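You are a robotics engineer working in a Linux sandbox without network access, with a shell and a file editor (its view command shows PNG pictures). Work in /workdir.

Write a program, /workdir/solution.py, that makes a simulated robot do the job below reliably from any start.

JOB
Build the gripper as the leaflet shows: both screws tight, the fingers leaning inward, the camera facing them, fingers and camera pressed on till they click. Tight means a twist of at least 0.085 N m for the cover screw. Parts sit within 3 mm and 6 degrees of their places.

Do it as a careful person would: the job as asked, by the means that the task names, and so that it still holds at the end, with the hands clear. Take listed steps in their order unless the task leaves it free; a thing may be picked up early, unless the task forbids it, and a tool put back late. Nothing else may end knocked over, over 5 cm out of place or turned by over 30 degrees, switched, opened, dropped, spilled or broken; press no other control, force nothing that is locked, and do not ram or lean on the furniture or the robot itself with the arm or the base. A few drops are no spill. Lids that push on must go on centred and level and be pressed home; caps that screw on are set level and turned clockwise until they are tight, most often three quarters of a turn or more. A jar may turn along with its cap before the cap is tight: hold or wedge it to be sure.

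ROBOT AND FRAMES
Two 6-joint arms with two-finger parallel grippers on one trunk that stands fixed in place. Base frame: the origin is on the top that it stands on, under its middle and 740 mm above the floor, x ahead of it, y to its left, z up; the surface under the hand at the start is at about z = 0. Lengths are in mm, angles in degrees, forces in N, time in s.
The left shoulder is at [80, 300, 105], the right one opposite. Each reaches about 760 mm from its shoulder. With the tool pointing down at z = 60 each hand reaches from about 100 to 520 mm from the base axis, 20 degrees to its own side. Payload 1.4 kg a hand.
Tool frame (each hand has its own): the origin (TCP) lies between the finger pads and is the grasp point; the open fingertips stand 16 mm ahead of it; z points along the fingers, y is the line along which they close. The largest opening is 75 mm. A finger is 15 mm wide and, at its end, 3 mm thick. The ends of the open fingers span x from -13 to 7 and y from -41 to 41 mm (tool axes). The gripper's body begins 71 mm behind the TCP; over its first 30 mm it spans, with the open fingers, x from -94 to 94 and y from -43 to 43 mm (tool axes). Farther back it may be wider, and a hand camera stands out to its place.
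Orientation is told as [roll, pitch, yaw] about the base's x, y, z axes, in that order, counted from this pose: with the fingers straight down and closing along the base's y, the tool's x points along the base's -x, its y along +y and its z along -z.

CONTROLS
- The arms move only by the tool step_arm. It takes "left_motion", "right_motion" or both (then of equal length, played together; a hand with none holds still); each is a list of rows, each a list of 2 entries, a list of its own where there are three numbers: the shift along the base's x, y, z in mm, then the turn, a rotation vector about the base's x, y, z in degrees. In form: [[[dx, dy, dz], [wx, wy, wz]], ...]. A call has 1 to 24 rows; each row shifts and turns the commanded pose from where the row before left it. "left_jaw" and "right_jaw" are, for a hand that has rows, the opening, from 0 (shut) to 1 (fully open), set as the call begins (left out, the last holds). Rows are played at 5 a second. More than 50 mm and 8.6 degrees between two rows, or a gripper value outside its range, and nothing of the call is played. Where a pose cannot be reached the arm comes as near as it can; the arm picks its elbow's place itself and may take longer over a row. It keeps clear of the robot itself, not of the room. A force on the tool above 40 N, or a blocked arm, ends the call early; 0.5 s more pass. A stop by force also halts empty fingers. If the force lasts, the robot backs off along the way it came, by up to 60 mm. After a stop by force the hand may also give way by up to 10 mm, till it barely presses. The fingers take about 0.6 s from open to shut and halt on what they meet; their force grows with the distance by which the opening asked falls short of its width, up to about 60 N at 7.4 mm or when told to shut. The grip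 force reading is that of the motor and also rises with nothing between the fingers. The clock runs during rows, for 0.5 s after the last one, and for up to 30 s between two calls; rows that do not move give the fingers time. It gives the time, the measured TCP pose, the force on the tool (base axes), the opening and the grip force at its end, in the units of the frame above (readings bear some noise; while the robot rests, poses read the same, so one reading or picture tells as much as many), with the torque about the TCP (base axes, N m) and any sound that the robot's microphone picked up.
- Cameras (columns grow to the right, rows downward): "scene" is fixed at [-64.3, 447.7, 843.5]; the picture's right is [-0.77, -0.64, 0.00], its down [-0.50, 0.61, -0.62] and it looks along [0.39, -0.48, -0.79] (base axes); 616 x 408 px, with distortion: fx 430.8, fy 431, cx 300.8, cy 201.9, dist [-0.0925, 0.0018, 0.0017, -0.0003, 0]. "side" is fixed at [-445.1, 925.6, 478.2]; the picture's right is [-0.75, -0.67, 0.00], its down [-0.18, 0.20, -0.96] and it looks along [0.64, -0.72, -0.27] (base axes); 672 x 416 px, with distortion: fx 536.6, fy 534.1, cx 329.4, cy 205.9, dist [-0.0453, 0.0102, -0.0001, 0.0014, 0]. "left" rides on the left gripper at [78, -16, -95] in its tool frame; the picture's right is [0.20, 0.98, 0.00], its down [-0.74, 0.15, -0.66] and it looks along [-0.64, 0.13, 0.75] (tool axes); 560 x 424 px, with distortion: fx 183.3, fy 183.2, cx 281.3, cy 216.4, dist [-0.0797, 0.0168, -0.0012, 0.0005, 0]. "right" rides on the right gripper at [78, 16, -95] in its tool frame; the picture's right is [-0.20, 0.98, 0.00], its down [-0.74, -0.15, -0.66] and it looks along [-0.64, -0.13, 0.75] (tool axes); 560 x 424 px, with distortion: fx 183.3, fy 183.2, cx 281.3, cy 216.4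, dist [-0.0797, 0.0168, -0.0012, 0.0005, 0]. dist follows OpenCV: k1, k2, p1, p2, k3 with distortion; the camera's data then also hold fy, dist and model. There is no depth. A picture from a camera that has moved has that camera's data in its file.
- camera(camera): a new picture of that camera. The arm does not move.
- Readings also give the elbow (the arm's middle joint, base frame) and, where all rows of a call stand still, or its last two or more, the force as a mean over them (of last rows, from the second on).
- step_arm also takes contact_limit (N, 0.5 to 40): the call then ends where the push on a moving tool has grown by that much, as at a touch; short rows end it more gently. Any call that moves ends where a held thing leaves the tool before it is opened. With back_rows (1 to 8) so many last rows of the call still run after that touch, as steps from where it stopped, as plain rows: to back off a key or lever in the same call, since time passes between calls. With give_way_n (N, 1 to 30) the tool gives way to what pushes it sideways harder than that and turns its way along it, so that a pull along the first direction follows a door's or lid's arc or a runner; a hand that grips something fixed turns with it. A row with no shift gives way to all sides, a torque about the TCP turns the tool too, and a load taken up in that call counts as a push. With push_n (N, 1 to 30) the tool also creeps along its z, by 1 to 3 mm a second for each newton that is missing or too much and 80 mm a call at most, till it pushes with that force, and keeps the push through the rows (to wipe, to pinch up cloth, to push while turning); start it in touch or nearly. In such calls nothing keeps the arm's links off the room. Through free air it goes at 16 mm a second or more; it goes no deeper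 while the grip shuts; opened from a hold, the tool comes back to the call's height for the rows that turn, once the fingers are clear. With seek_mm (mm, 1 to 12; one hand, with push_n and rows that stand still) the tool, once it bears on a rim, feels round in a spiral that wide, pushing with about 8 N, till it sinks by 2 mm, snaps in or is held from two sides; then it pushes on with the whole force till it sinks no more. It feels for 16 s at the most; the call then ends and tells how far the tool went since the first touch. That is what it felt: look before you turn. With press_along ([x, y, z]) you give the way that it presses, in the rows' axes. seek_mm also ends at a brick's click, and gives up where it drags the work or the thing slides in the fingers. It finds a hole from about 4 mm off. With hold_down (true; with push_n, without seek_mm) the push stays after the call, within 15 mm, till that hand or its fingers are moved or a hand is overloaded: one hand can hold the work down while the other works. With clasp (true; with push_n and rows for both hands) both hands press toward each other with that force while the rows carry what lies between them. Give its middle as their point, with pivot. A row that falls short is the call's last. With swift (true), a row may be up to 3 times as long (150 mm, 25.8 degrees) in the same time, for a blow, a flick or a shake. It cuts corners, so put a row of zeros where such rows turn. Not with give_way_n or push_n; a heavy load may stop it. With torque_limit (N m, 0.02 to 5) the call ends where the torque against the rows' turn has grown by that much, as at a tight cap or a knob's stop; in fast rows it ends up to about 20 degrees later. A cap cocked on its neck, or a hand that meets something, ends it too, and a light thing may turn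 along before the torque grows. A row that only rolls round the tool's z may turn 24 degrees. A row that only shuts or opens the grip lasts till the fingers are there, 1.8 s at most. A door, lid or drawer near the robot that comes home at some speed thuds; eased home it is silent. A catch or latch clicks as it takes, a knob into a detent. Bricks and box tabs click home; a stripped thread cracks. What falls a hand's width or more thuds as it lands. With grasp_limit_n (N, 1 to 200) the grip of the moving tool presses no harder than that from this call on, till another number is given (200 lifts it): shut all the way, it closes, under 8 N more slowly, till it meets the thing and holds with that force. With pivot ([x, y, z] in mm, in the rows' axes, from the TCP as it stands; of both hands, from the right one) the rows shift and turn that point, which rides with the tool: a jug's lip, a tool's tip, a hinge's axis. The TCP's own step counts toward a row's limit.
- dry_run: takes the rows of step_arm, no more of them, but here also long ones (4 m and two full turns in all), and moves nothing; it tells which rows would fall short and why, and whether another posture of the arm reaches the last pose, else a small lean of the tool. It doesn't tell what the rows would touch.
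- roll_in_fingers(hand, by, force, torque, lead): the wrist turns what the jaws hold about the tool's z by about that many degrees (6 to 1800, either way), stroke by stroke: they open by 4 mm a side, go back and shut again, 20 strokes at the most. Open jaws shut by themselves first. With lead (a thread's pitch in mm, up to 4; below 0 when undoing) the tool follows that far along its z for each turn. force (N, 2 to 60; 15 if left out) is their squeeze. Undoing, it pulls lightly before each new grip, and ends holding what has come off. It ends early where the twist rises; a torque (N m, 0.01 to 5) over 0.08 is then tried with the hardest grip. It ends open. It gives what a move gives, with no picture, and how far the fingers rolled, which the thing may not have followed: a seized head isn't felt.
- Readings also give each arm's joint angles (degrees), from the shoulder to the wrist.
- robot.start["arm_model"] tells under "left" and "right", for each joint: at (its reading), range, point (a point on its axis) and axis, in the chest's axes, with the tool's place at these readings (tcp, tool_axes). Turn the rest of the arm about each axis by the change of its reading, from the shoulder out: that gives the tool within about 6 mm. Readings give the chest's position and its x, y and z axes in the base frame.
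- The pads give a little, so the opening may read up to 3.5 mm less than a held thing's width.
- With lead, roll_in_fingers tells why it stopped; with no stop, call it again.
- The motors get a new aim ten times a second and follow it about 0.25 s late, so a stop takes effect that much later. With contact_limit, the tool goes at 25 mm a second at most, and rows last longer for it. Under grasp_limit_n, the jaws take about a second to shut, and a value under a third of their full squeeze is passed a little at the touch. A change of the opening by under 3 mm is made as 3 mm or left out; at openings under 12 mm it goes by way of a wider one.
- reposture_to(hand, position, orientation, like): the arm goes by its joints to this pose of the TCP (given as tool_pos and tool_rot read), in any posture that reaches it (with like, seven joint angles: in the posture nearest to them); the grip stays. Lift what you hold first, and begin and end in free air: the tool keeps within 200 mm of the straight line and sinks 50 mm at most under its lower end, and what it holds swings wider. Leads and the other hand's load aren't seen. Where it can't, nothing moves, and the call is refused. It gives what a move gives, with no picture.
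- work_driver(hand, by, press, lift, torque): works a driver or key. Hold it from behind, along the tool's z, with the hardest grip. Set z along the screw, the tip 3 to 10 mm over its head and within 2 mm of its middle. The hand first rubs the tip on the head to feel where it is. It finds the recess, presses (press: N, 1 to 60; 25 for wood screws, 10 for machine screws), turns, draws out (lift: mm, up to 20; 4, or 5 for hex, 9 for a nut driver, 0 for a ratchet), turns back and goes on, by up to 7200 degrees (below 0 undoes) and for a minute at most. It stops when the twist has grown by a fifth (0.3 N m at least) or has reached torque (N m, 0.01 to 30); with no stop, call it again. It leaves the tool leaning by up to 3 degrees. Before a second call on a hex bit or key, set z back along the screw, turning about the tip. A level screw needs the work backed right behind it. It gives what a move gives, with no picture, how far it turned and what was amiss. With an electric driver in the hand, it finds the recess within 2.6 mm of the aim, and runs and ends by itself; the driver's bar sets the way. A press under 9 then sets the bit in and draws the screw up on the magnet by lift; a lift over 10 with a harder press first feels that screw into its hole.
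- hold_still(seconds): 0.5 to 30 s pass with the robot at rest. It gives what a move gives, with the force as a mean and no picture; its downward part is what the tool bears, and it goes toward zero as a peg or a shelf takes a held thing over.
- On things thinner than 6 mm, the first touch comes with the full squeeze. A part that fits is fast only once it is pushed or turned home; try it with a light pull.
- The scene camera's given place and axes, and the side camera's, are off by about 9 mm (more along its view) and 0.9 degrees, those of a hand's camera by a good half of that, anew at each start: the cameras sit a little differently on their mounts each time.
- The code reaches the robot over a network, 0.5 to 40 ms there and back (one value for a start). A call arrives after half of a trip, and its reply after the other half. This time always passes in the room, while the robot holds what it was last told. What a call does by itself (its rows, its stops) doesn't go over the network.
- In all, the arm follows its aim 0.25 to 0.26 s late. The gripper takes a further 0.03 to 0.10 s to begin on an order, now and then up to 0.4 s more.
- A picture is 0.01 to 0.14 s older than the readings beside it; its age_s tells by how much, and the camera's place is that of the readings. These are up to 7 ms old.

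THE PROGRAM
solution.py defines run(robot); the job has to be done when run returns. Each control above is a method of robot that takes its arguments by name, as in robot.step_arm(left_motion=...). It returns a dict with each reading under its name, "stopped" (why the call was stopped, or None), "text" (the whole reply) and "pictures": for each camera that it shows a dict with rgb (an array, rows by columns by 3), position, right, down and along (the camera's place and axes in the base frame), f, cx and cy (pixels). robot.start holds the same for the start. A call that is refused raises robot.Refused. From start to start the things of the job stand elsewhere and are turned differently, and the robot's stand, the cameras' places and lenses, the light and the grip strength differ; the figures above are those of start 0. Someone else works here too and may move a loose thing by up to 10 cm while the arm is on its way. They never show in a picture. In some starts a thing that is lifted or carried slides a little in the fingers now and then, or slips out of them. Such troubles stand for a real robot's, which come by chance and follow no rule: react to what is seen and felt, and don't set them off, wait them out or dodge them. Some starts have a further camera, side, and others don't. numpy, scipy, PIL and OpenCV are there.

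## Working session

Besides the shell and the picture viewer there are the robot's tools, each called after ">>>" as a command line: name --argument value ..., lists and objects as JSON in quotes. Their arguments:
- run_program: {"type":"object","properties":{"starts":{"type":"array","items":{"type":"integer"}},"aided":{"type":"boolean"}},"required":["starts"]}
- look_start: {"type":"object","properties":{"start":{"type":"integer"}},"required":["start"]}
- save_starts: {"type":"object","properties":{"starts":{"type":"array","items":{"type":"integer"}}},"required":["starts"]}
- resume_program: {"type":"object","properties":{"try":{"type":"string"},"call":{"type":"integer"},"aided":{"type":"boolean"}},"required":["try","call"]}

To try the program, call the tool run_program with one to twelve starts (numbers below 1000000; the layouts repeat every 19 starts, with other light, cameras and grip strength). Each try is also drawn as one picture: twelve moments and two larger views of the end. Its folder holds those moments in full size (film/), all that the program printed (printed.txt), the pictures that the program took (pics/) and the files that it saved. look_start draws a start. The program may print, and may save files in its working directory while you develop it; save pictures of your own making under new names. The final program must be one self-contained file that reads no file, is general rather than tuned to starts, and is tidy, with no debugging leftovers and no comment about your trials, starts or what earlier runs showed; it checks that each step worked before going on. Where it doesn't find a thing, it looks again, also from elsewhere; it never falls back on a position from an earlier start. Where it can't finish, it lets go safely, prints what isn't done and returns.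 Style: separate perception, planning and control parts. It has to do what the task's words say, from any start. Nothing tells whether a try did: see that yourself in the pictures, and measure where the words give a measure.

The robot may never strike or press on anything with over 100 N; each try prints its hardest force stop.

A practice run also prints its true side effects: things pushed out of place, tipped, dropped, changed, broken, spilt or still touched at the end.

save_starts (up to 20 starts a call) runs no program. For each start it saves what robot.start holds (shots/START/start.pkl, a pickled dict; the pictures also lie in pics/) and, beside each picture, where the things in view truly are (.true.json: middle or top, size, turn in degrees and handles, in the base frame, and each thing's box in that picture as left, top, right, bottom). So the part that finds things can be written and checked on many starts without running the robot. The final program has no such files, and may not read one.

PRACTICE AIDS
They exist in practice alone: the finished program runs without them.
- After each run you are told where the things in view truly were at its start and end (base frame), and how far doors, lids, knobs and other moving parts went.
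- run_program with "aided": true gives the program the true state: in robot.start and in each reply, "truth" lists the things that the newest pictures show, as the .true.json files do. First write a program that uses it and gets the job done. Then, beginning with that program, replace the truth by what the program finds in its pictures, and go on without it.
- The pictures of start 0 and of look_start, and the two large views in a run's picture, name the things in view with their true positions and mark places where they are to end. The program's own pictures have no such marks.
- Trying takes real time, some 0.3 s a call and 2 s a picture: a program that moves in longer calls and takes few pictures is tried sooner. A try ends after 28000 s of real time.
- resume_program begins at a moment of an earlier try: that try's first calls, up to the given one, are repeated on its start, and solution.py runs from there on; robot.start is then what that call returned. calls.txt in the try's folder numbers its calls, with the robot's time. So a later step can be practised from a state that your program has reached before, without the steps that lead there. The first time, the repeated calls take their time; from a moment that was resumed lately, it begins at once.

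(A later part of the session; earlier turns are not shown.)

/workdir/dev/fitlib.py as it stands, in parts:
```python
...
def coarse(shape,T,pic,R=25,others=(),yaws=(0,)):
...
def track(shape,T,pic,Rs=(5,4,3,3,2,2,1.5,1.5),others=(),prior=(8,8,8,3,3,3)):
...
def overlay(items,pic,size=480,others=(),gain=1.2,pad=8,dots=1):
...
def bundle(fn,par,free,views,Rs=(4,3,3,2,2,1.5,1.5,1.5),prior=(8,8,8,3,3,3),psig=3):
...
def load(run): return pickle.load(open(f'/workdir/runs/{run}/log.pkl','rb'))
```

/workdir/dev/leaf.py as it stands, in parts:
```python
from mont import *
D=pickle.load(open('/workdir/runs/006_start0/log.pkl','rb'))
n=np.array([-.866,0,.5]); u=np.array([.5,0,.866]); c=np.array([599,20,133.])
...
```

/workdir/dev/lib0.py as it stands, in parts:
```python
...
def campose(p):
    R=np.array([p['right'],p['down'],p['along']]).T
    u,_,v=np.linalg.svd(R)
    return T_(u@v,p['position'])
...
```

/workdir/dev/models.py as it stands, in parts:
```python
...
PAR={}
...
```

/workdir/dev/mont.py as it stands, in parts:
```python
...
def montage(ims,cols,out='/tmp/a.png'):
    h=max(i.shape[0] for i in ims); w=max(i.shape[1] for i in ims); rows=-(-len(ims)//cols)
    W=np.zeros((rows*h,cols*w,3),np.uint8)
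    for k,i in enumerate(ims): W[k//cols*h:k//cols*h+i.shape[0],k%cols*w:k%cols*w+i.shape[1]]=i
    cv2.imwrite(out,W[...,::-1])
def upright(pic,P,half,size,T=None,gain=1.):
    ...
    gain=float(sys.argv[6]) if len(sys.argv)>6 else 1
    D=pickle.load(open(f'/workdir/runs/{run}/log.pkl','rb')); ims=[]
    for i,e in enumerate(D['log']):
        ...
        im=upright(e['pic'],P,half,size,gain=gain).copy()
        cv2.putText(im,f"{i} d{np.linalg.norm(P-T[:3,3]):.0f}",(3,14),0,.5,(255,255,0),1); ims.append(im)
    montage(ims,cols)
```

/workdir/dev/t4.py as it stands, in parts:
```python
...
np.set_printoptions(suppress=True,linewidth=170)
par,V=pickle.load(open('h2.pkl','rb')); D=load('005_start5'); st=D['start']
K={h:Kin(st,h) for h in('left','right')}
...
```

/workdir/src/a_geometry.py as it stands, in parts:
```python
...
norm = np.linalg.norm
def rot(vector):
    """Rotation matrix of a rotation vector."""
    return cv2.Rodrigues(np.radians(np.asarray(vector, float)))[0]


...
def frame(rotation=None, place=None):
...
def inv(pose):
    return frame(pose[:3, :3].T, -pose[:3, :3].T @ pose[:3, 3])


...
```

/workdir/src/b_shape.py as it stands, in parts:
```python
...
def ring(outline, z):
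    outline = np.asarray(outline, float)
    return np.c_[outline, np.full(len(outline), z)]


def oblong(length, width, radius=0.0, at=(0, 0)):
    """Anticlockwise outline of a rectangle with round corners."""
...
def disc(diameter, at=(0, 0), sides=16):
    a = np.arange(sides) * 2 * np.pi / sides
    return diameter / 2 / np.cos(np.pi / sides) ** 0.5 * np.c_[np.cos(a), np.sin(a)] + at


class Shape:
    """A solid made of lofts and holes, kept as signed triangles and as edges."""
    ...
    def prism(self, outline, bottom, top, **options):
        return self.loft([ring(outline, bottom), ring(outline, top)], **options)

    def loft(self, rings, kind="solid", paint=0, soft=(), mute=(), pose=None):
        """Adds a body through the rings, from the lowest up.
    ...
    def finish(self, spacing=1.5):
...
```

View /tmp/a.png

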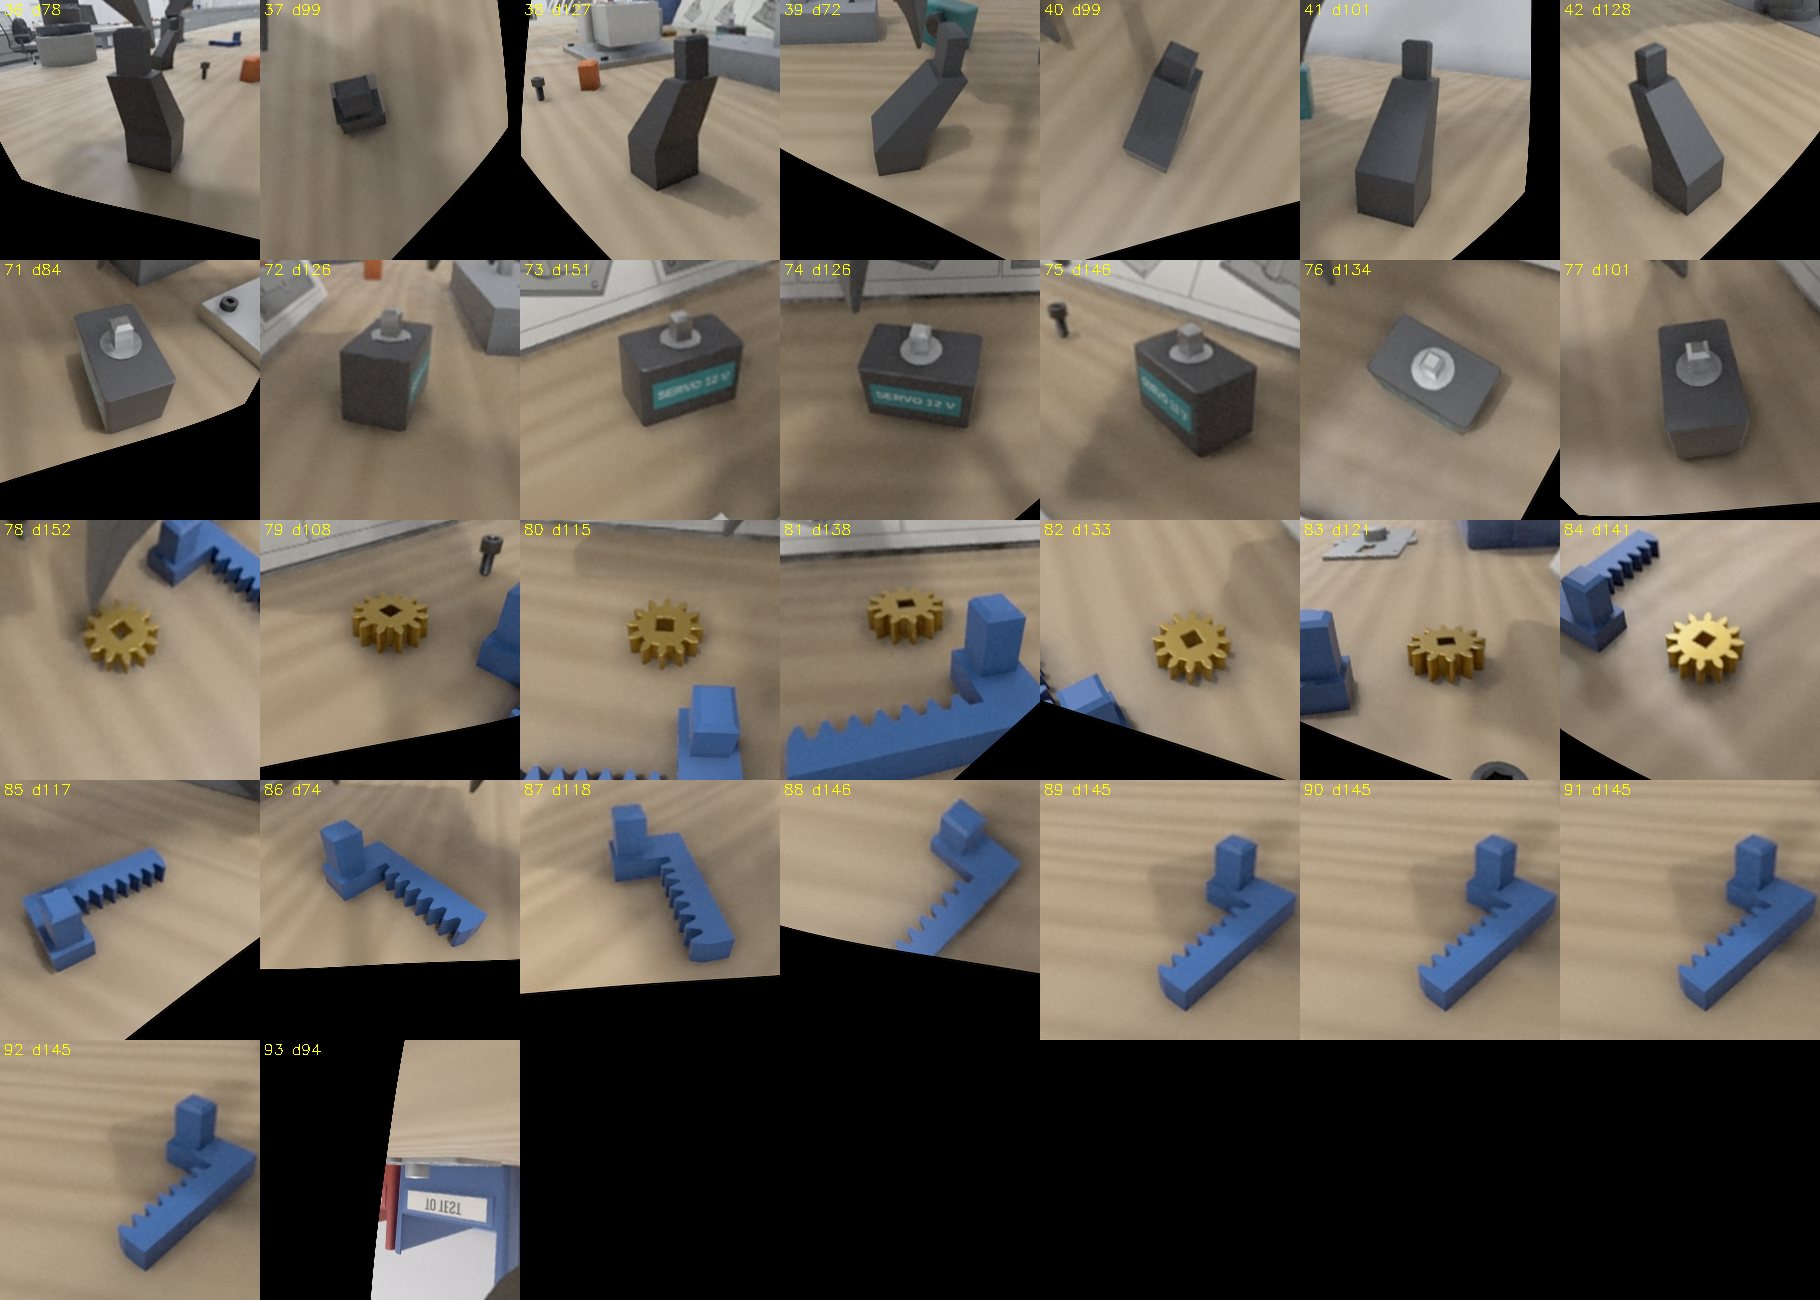

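```bash
cd /workdir/dev; cat > m2.py <<'E'
from mont import *
ims=[]
for run,ids,half in (('005_start5',range(8,15),28),('005_start5',range(29,36),22),('005_start5',range(43,50),42),('005_start5',range(22,29),60),('006_start0',range(6,13),75)):
    D=pickle.load(open(f'/workdir/runs/{run}/log.pkl','rb'))
    for i in ids:
        e=D['log'][i]; T=campose(e['pic'])
        P=min([t['centre'] for t in D['start']['truth'] if t['name']==e['tag']],key=lambda p:np.linalg.norm(p-T[:3,3]))
        im=upright(e['pic'],P,half,260,gain=1.3).copy(); cv2.putText(im,f"{i} d{np.linalg.norm(P-T[:3,3]):.0f}",(3,14),0,.5,(255,255,0),1); ims.append(im)
montage(ims,7)
E
python m2.py
```

```text
(no output)
```

View /tmp/a.png

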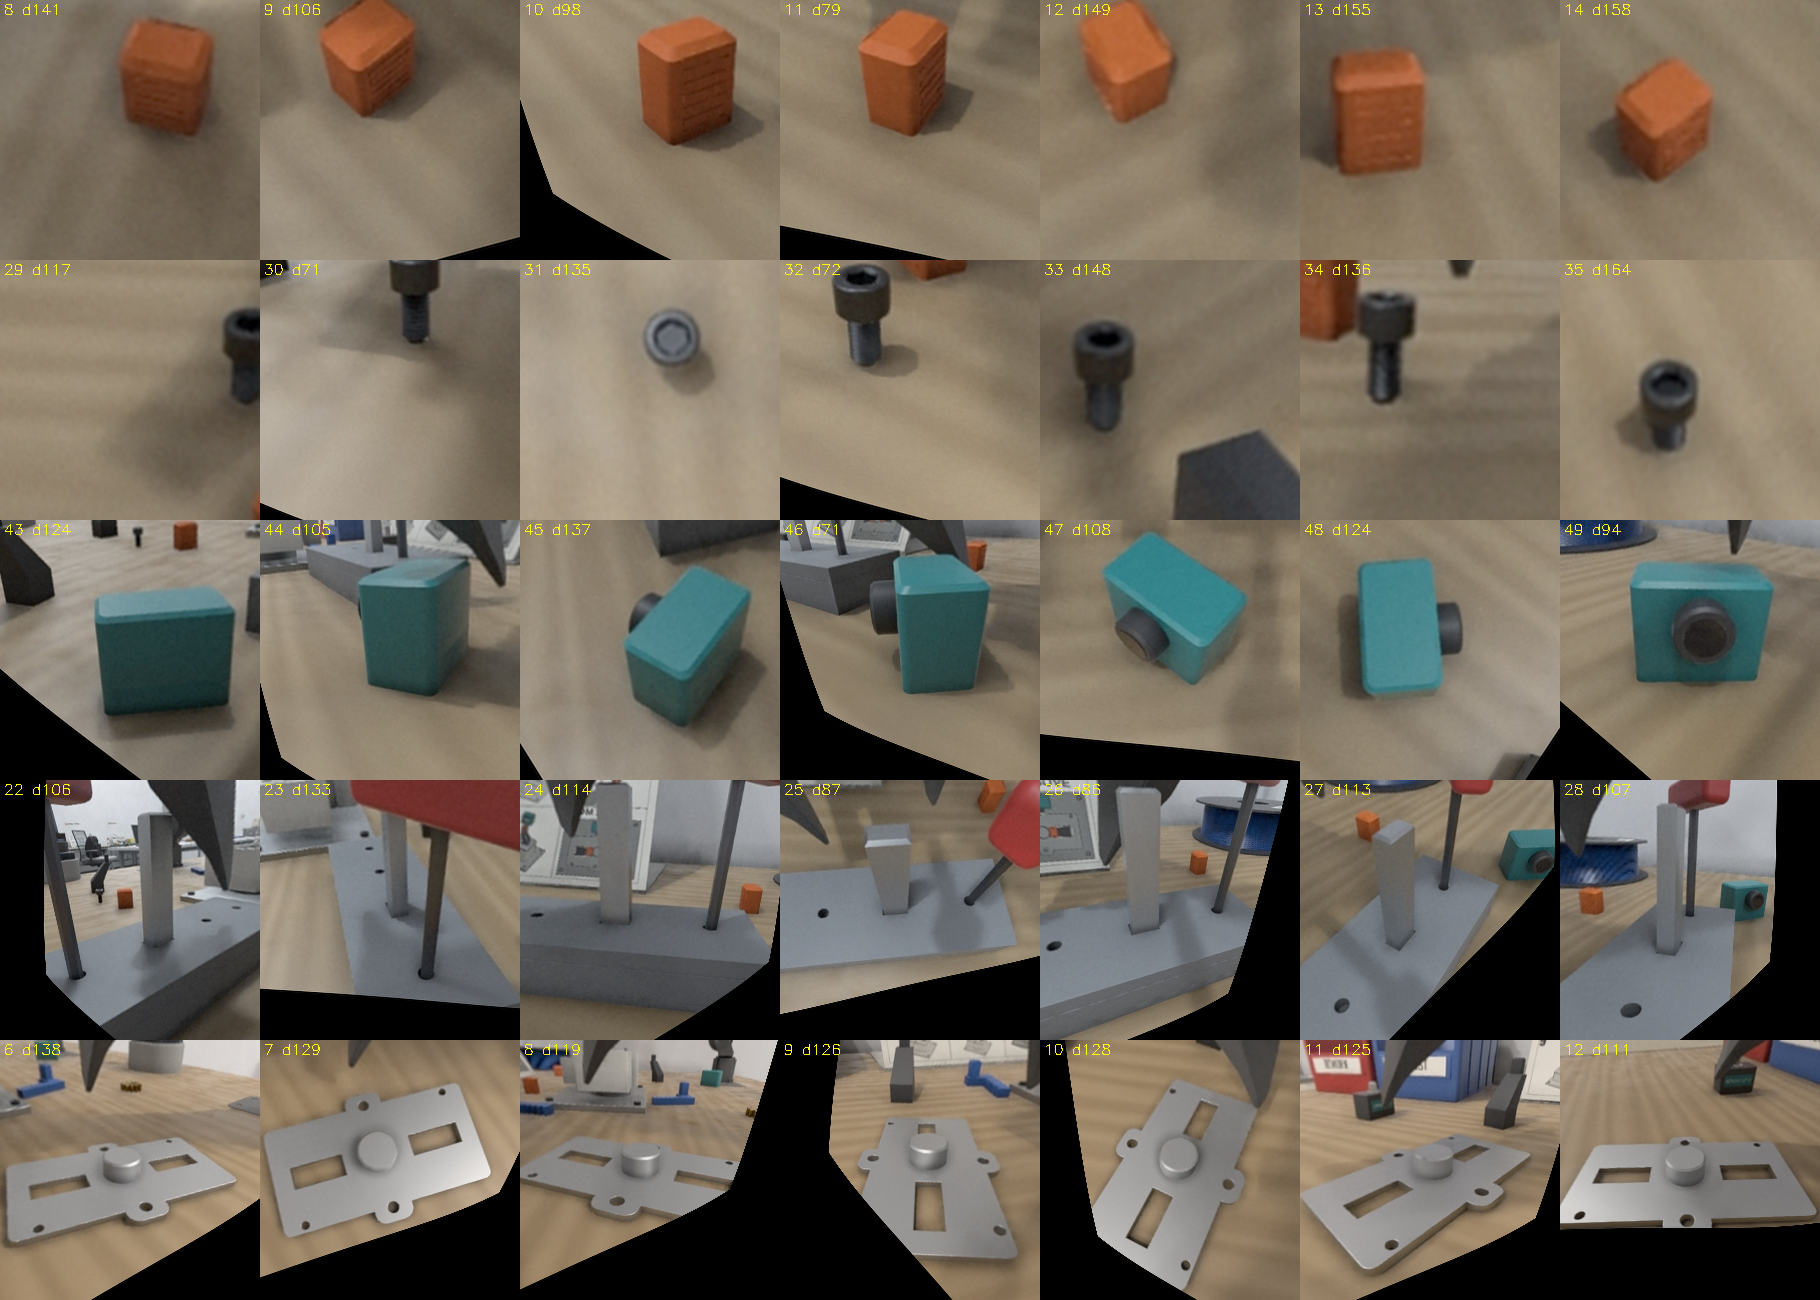

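```bash
cd /workdir/dev; cat >> models.py <<'E'
PAR['housing'].update(po=9,pl=159,pw=121,ph=8,bx=70,by=51,bd=8.5,bh=4,L=124,W=63,r=4,z0=20,z1=62.55,tl=111,tw=47.8,tz=52.1,ml=40.6,mw=24.6,mz=24,ew=22,ey=40,er=5.7,sy=32,sd=6.3,px=50,py=27.5,pd=4,pz=3.3,kl=22.15,kw=18.25,ky=53,kz=52.1,ql=14.3,qw=8.4)
PAR['motor']=dict(L=40,W=24,r=1.5,h=28,dd=14,dh=1,s=6,z1=36.5,H=38,c=1,ll=32,l0=6,l1=18)
def motor(p):
    s=Shape(); s.prism(oblong(p.L,p.W,p.r),0,p.h)
    s.prism(disc(p.dd),p.h,p.h+p.dh,kind='boss',paint=1,soft=(0,))
    s.loft([ring(oblong(p.s,p.s),p.h+p.dh),ring(oblong(p.s,p.s),p.z1),ring(oblong(p.s-2*p.c,p.s-2*p.c),p.H)],kind='boss',paint=1,soft=(1,))
    s.prism(oblong(p.ll,p.l1-p.l0,0,(0,(p.l0+p.l1)/2)),0,.05,kind='boss',paint=2,mute=(0,),pose=frame(rot([90,0,0]),[0,-p.W/2,0]))
    return s.finish(1.2)
PAR['pinion']=dict(ro=14,rr=9.6,rm=12,wo=.6,wm=1.45,wr=1.7,h=9,b=6.4,ph=0)
def pinion(p):
    s=Shape(); o=[]
    for k in range(12):
        R=rot([0,0,30*k+p.ph])[:2,:2]; o+=[R@v for v in([p.rr,-p.wr],[p.rm,-p.wm],[p.ro,-p.wo],[p.ro,p.wo],[p.rm,p.wm],[p.rr,p.wr])]
    s.prism(o,0,p.h); s.prism(oblong(p.b,p.b),0,p.h,kind='bore'); return s.finish(1.)
PAR['rack']=dict(x0=-31,x1=31,xb=15,y0=-16,y1=16,yr=-7,yt=-2.8,t0=-29,pitch=6.283,wt=.8,wr=2.3,h=9.5,px=23,py=8,pl=10,pw=12,z1=26,H=28,c=1.2)
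def rack(p):
    s=Shape(); o=[[p.x0,p.y0],[p.x1,p.y0],[p.x1,p.y1],[p.xb,p.y1],[p.xb,p.yr]]
    for k in range(6,-1,-1):
        x=p.t0+k*p.pitch; o+=[[x+p.wr,p.yr],[x+p.wt,p.yt],[x-p.wt,p.yt],[x-p.wr if k else p.x0,p.yr]]
    s.prism(o,0,p.h); at=(p.px,p.py)
    s.loft([ring(oblong(p.pl,p.pw,0,at),p.h),ring(oblong(p.pl,p.pw,0,at),p.z1),ring(oblong(p.pl-2*p.c,p.pw-2*p.c,0,at),p.H)],kind='boss',soft=(1,))
    return s.finish(1.2)
PAR['finger']=dict(x0=-17,x1=3,W=22,z1=16,u0=3,u1=17,uw=16,z2=46,tx=10,tl=8,tw=10,z3=58.5,H=60,c=1)
def finger(p):
    s=Shape(); b=oblong(p.x1-p.x0,p.W,0,((p.x0+p.x1)/2,0))
    s.loft([ring(b,0),ring(b,p.z1),ring(oblong(p.u1-p.u0,p.uw,0,((p.u0+p.u1)/2,0)),p.z2)])
    t=oblong(p.tl,p.tw,0,(p.tx,0)); s.loft([ring(t,p.z2),ring(t,p.z3),ring(oblong(p.tl-2*p.c,p.tw-2*p.c,0,(p.tx,0)),p.H)],kind='boss',soft=(1,))
    return s.finish(1.2)
PAR['tip']=dict(L=14,W=18,r=1.5,z1=21,H=23,c=2)
def tip(p):
    s=Shape(); b=oblong(p.L,p.W,p.r); s.loft([ring(b,0),ring(b,p.z1),ring(oblong(p.L-2*p.c,p.W-2*p.c,p.r*.6),p.H)],soft=(1,2)); return s.finish(1.)
PAR['screw']=dict(D=10,d=5,z1=12,H=18,c=.6,hx=5)
def screw(p):
    s=Shape(); s.loft([ring(disc(p.d-1),0),ring(disc(p.d),.6),ring(disc(p.d),p.z1)],soft=(0,1,2))
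    s.loft([ring(disc(p.D),p.z1),ring(disc(p.D),p.H-p.c),ring(disc(p.D-2*p.c),p.H)],soft=(1,2)); s.prism(disc(p.hx),p.H-3,p.H,kind='pocket',mute=(0,),soft=(1,)); return s.finish(.8)
PAR['camera']=dict(L=42,W=24,y=4,r=2.5,z1=32.5,H=34,c=1.5,ld=18,ll=8,lz=18)
def camera(p):
    s=Shape(); b=oblong(p.L,p.W,p.r,(0,p.y)); s.loft([ring(b,0),ring(b,p.z1),ring(oblong(p.L-2*p.c,p.W-2*p.c,p.r*.6,(0,p.y)),p.H)],soft=(1,2))
    s.prism(disc(p.ld,(0,p.lz)),0,p.ll,kind='boss',paint=1,soft=(1,),pose=frame(rot([90,0,0]),[0,p.y-p.W/2,0])); return s.finish(1.2)
PAR['cover']=dict(L=124,W=63,r=4,h=4,ew=22,ey=40,er=5.7,sy=32,sd=6.5,px=50,py=27.5,pd=5,a=20,b=50,sw=14,kd=22,kz=15,H=16,c=1)
def cover_outline(p):
    body=oblong(p.L,p.W,p.r); ear=oblong(p.ew,2*p.ey,p.er)
    return np.vstack([body[:4],[[p.ew/2,p.W/2]],ear[:8],[[-p.ew/2,p.W/2]],body[4:12],[[-p.ew/2,-p.W/2]],ear[8:],[[p.ew/2,-p.W/2]],body[12:]])
def cover(p):
    s=Shape(); s.prism(cover_outline(p),0,p.h)
    for k in(1,-1):
        s.prism(disc(p.sd,(0,k*p.sy),12),0,p.h,kind='bore'); s.prism(disc(p.pd,(k*p.px,k*p.py),10),0,p.h,kind='bore')
        s.prism(oblong(p.b-p.a,p.sw,0,(k*(p.a+p.b)/2,0)),0,p.h,kind='bore')
    s.loft([ring(disc(p.kd,sides=24),p.h),ring(disc(p.kd,sides=24),p.kz),ring(disc(p.kd-2*p.c,sides=24),p.H)],kind='boss',soft=(0,1,2)); return s.finish(2)
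PAR['post']=dict(L=14,W=8,z1=83.5,H=85,c=1)
def post(p):
    s=Shape(); b=oblong(p.L,p.W); s.loft([ring(b,0),ring(b,p.z1),ring(oblong(p.L-2*p.c,p.W-2*p.c),p.H)],soft=(1,)); return s.finish(1.5)
NAMES=dict(motor='gripper motor',pinion='drive pinion',rack='toothed slide',finger='gripper finger',tip='fingertip',screw='cover screw',camera='wrist camera',cover='slotted cover',post='camera post')
E
cat > f1.py <<'E'
from fitlib import *
import sys
D5=load('005_start5'); D6=load('006_start0')
SETS=dict(motor=[(D5,range(71,78))],pinion=[(D5,range(78,85))],rack=[(D5,[85,86,87,89,92]),(D6,range(14,21))],finger=[(D5,range(36,43))],tip=[(D5,range(8,22))],screw=[(D5,range(29,36))],camera=[(D5,range(43,50))],cover=[(D6,range(6,14))])
def init(name,turn=0,R=38):
    s=globals()[name](NS(**PAR[name])); V=[]
    for D,ids in SETS[name]:
        for i in ids:
            e=D['log'][i]; pic=e['pic']; C=campose(pic)
            best=None
            for t in D['start']['truth']:
                if t['name']!=NAMES[name]: continue
                T0=inv(C)@upright(*t['centre'][:2],t['foot_top_z'][0],t['yaw']+turn)
                if norm(T0[:3,3])>220 or T0[2,3]<20: continue
                T,sc=coarse(s,T0,pic,R)
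                if best is None or sc>best[0]: best=(sc,T)
            V.append(dict(pic=pic,T=best[1],sc=best[0]))
    return s,V
if __name__=='__main__':
    ims=[]
    for name in SETS:
        res=[]
        for turn in (0,180):
            s,V=init(name,turn); res.append((np.mean([v['sc'] for v in V]),turn,V))
            if name in('pinion','tip','screw','cover'): break
        print(name,[(round(r[0],2),r[1]) for r in res]); V=max(res,key=lambda r:r[0])[2]
        ims+=[overlay([(s,v['T'])],v['pic'],240,dots=.7) for v in V[:7]]
    montage(ims,7)
E
time python f1.py
```

```text
motor [(np.float64(0.32), 0), (np.float64(0.33), 180)]
pinion [(np.float64(0.22), 0)]
rack [(np.float64(0.3), 0), (np.float64(0.1), 180)]
finger [(np.float64(0.12), 0), (np.float64(0.25), 180)]
tip [(np.float64(0.37), 0)]
screw [(np.float64(0.37), 0)]
camera [(np.float64(0.3), 0), (np.float64(0.26), 180)]
cover [(np.float64(0.38), 0)]
real	0m16.425s
user	0m23.152s
sys	0m2.876s
```

View /tmp/a.png

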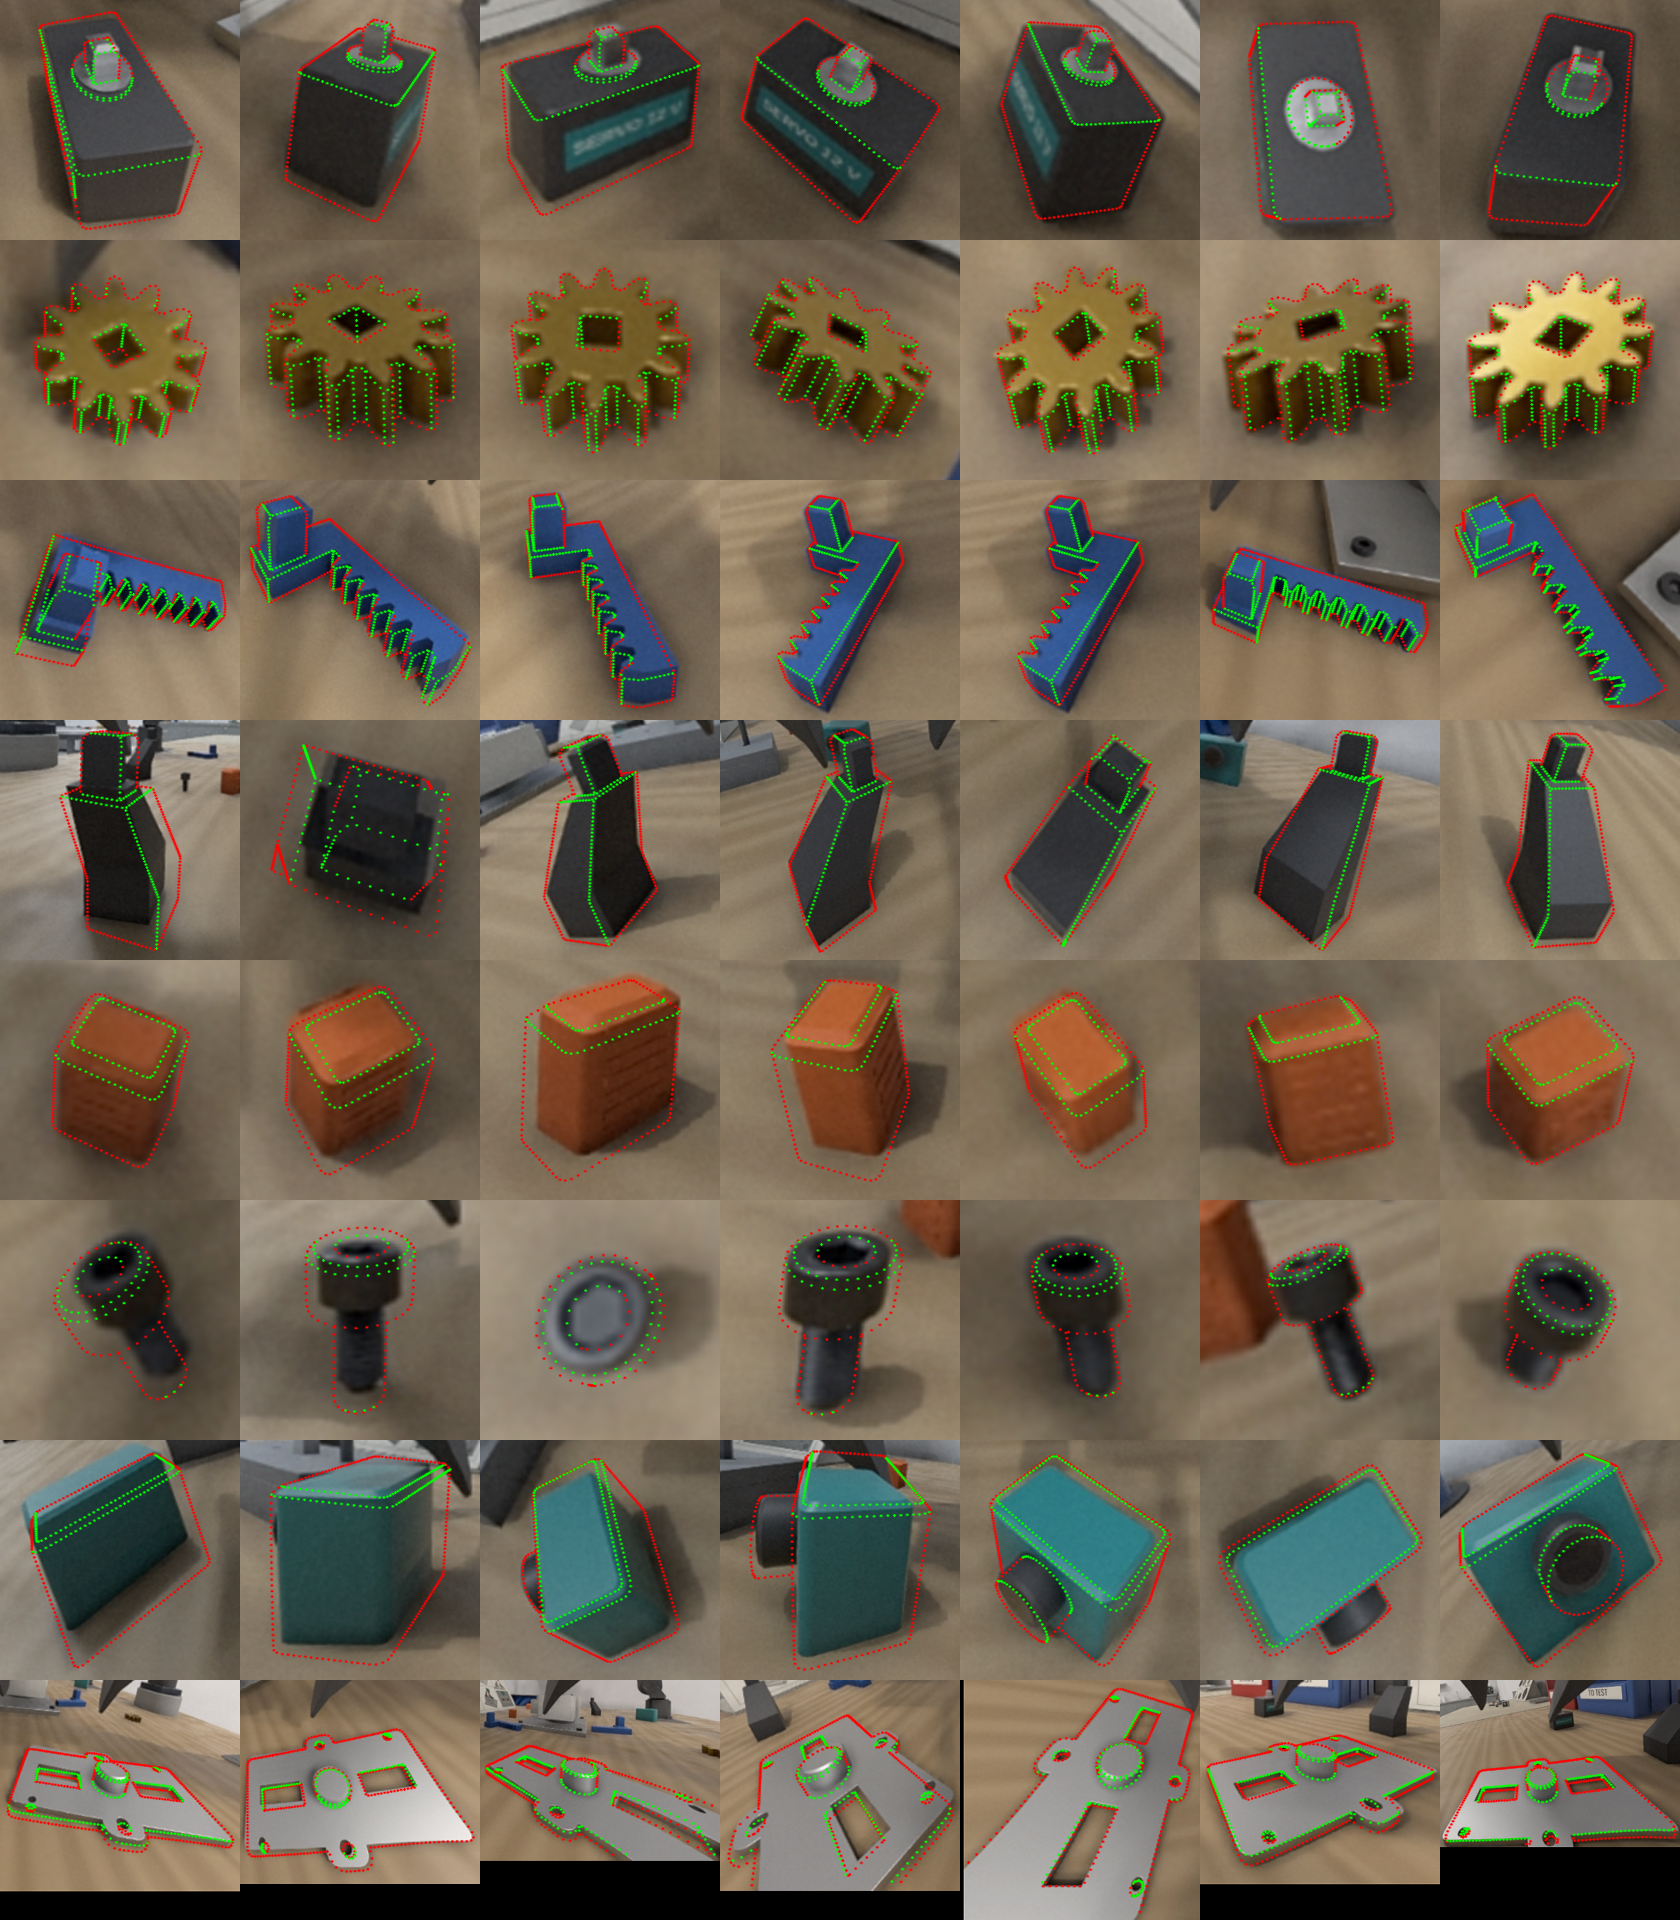

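```bash
cd /workdir/dev; cat > f2.py <<'E'
from f1 import *
FIX=dict(motor='L H',pinion='ro',rack='x1 x0 y0 H',finger='H x0',tip='H',screw='H',camera='L',cover='L')
ims=[]; OUT={}
for name in SETS:
    s,V=init(name,180 if name=='finger' else 0)
    for v in V:
        best=None
        for dz in (-.1,0,.1,.2):
            T=v['T'].copy(); T[:3,3]*=1+dz; T,_=coarse(s,T,v['pic'],6); r=track(s,T,v['pic'],(5,4,3,3,2,2),prior=(10,10,10,3,3,3))
            if best is None or r[1]>best[1]: best=r
        v['T0']=v['T']; v['T']=best[0]
    print(name); par=bundle(globals()[name],PAR[name],[f for f in PAR[name] if f not in FIX[name].split()],V,Rs=(4,3,3,3,2,2,2,1.5,1.5,1.5),prior=(15,15,15,4,4,4),psig=2)
    OUT[name]=(par,[v['T'] for v in V]); s=globals()[name](NS(**par))
    ims+=[overlay([(s,v['T'])],v['pic'],240,dots=.7) for v in V[:7]]
pickle.dump(OUT,open('parts.pkl','wb'))
montage(ims,7)
E
time python f2.py
```

```text
motor
W=24.33(0.07) r=1.59(0.12) h=26.94(0.09) dd=14.35(0.07) dh=1.39(0.08) s=6.17(0.07) z1=36.57(0.17) c=1.25(0.07) ll=31.69(0.39) l0=8.12(0.16) l1=16.26(0.17)
inl [0.93 0.85 0.85 0.64 0.94 0.73 0.91] rms 0.18
pinion
rr=9.58(0.05) rm=11.99(0.19) wo=0.54(0.04) wm=1.46(0.06) wr=1.41(0.05) h=8.77(0.07) b=6.38(0.10) ph=0.41(0.94)
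inl [0.87 0.89 0.87 0.88 0.89 0.87 0.89] rms 0.19
rack
xb=15.00(0.06) y1=15.56(0.07) yr=-6.93(0.05) yt=-2.53(0.04) t0=-28.69(0.04) pitch=6.28(0.01) wt=0.67(0.02) wr=2.34(0.03) h=9.87(0.04) px=23.00(0.07) py=7.50(0.06) pl=10.01(0.07) pw=12.00(0.07) z1=26.36(0.11) c=1.47(0.06)
inl [0.85 0.93 0.89 0.96 0.97 0.89 0.87 0.91 0.96 0.88 0.96 0.94] rms 0.15
finger
x1=3.06(0.13) W=22.19(0.08) z1=18.21(0.13) u0=7.10(0.20) u1=17.05(0.26) uw=16.06(0.11) z2=46.60(0.09) tx=11.91(0.24) tl=6.05(0.13) tw=10.06(0.09) z3=58.49(1.85) c=0.05(0.07)
inl [0.92 0.92 0.92 0.65 0.97 0.91 0.95] rms 0.14
tip
L=13.87(0.14) W=17.93(0.15) r=1.98(0.16) z1=20.97(0.08) c=2.09(0.08)
inl [0.81 0.88 0.99 0.99 0.86 0.93 0.94 0.96 0.91 0.96 0.89 0.97 0.97 1.  ] rms 0.14
screw
D=9.40(0.16) d=5.73(0.12) z1=12.17(0.13) c=0.44(0.12) hx=4.97(0.22)
inl [0.96 0.81 0.9  0.94 0.95 0.9  0.89] rms 0.16
camera
W=23.51(0.09) y=3.67(1.89) r=2.95(0.20) z1=32.09(0.20) H=33.60(0.15) c=1.20(0.10) ld=17.26(0.12) ll=7.85(0.08) lz=20.18(0.15)
inl [0.89 0.98 0.91 0.76 0.88 0.79 0.78] rms 0.17
cover
W=62.78(0.07) r=3.86(0.13) h=3.79(0.04) ew=22.05(0.16) ey=39.85(0.06) er=5.65(0.22) sy=31.96(0.06) sd=6.71(0.07) px=49.96(0.06) py=27.44(0.06) pd=4.69(0.08) a=20.55(0.06) b=51.40(0.05) sw=12.98(0.04) kd=21.82(0.11) kz=13.09(0.63) H=15.91(0.11) c=0.89(0.10)
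inl [0.95 0.95 0.67 0.91 0.91 0.94 0.95 0.87] rms 0.17
real	0m19.535s
user	0m23.685s
sys	0m2.086s
```

View /tmp/a.png

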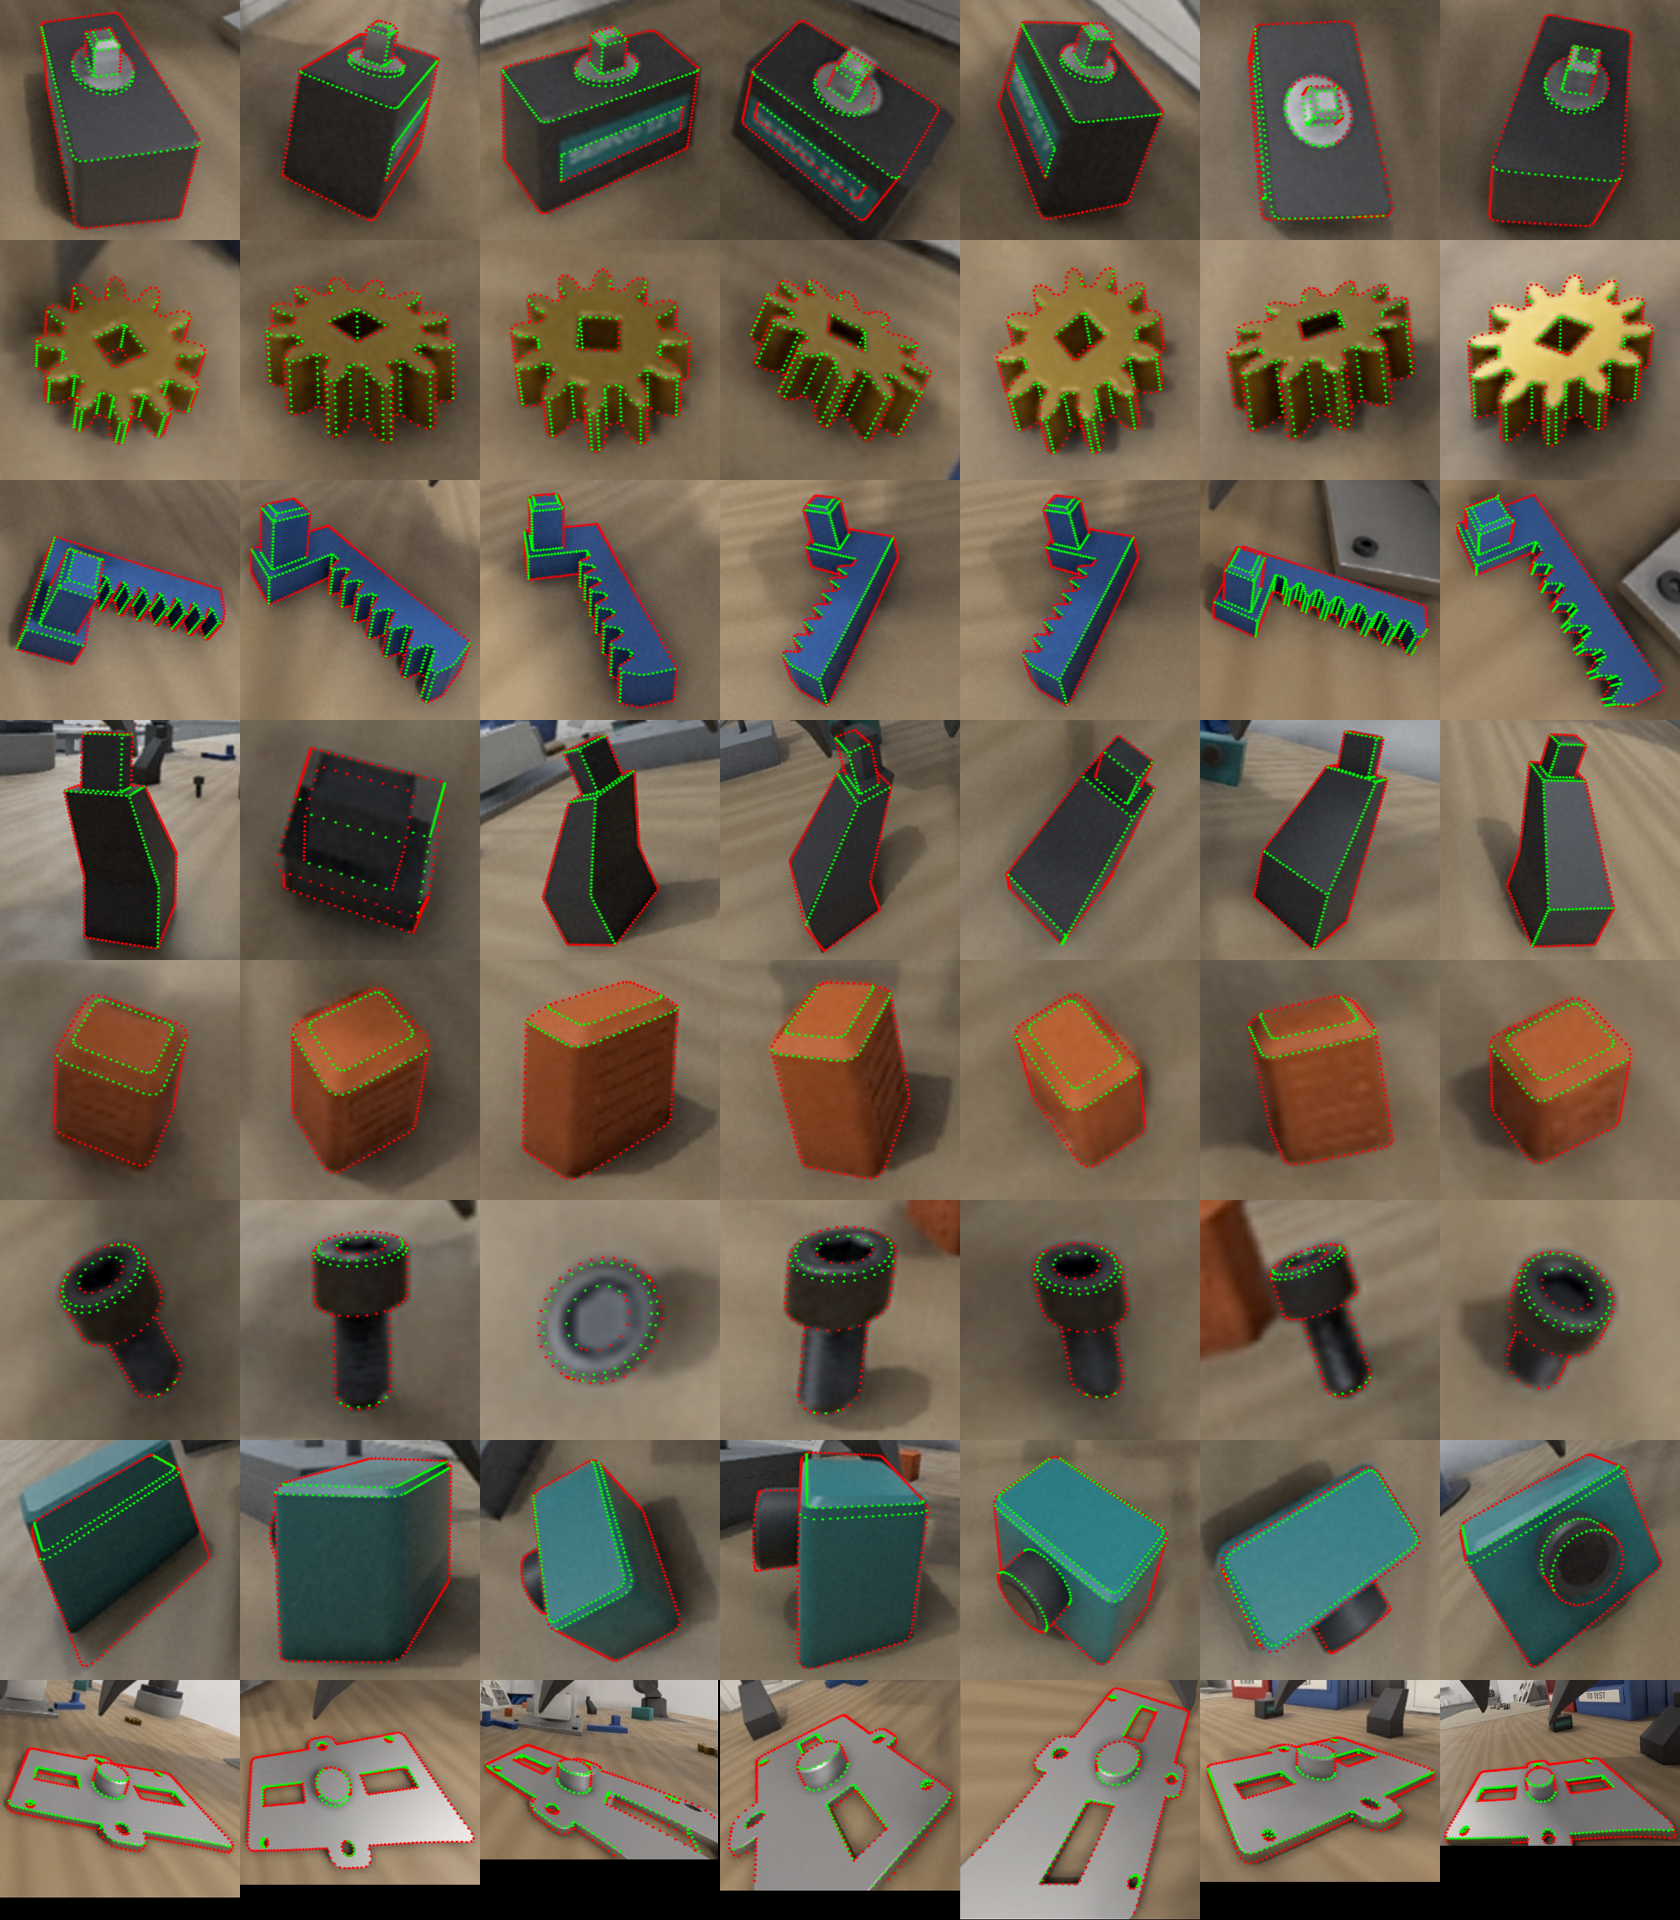

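```bash
cd /workdir/dev; cat t5.py | head -30; cat > m3.py <<'E'
from mont import *
D=pickle.load(open('/workdir/runs/004_start0/log.pkl','rb'))
print([(i,e['tag'],e['cam'],e['r']['left_opening']) for i,e in enumerate(D['log'])])
g=lambda a:(255*(a/255.)**(1/1.6)).astype(np.uint8)
ims=[cv2.resize(g(e['pic']['rgb'])[130:424,60:500],None,fx=2,fy=2,interpolation=cv2.INTER_CUBIC) for e in D['log'] if e['cam']=='left'][-5:]
montage([ims[i] for i in (0,1,3,4)],2)
E
python m3.py
```

```text
from fitlib import *
from scipy.optimize import least_squares
np.set_printoptions(suppress=True,linewidth=170)
D=load('004_start0'); pic=D['log'][0]['pic']
X=np.mean([inv(toolpose(e['r'],'left'))@campose(e['pic']) for e in D['log']],0); print(X.round(4))
pts=dict(Atip=[(358,55),(1394,68),(518,773)],Aknee=[(297,125),(1352,140),(492,840)],Aup=[(76,312),(1175,312),(361,1019)],Aout=[(59,346),(1159,364),(348,1071)],Ain=[(208,364),(1307,377),(494,1085)],Apad=[(239,315),(1325,330)],
Btip=[(668,110),(1559,97),(521,773)],Bknee=[(718,175),(1596,165),(548,838)],Bfar=[(650,147),(1542,130)],Bout=[(858,363),(1724,350),(657,1040)],Bbase=[(908,472),(1765,465),(680,1155)],Bbin=[(797,432),(1641,425),(547,1105)],Bpad=[(765,375),(1622,365),(535,1042)],Bbar=[(533,423),(1375,405),(255,1080)],Bblock=[(533,511),(1351,500)])
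for n,p in pts.items():
    uv=np.array([(110+(x%960)/3-.33,170+(y%690)/3-.33) for x,y in p]); sg=-1 if n[0]=='A' else 1
    f=lambda P:(project(pic,apply(inv(X),[P+[0,sg*o/2,0] for o in (74.9,38,0)[:len(p)]]))-uv).ravel()
    o=least_squares(f,np.array([0,0,-30.])); print(n,o.x.round(1),o.fun.std().round(2))
D=load('006_start0'); ims=[]
for e in D['log']:
    if e['tag']=='gripper':
        T=inv(campose(e['pic']))@toolpose(e['r'],'left'); im=(255*(e['pic']['rgb']/255.)**(1/1.7)).astype(np.uint8)
        c=project(e['pic'],apply(T,[-10,0,-80])); s=3.3; M=np.array([[-s,0,300+s*c[0]],[0,-s,300+s*c[1]]]); im=cv2.warpAffine(im,M,(600,600),flags=cv2.INTER_CUBIC)
        def line(P,col):
            uv=project(e['pic'],apply(T,P))@M[:,:2].T+M[:,2]; cv2.polylines(im,[uv.astype(np.int32)],False,col,1,cv2.LINE_AA)
        for y,col in((-38,(255,0,0)),(38,(0,255,0))):
            line([[5,y,16],[-8,y,16],[-40,y,-40],[-90,y,-66],[0,y,-66],[5,y,16]],col)
        line([[-44,0,-70],[-44,0,-240]],(0,255,255)); line([[78,-16,-95],[-20,0,-140]],(255,255,0))
        line([[-90,-45,-100],[-90,45,-100],[0,45,-100],[0,-45,-100],[-90,-45,-100]],(255,0,255))
        ims.append(im)
montage([ims[i] for i in(0,1,2,3,5,6)],3)
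[(0, 'jaw', 'left', 38.0), (1, 'jaw', 'left', 14.8), (2, 'jaw', 'left', 8.0), (3, 'jaw', 'left', 0.0), (4, 'jaw', 'left', 74.9)]
```

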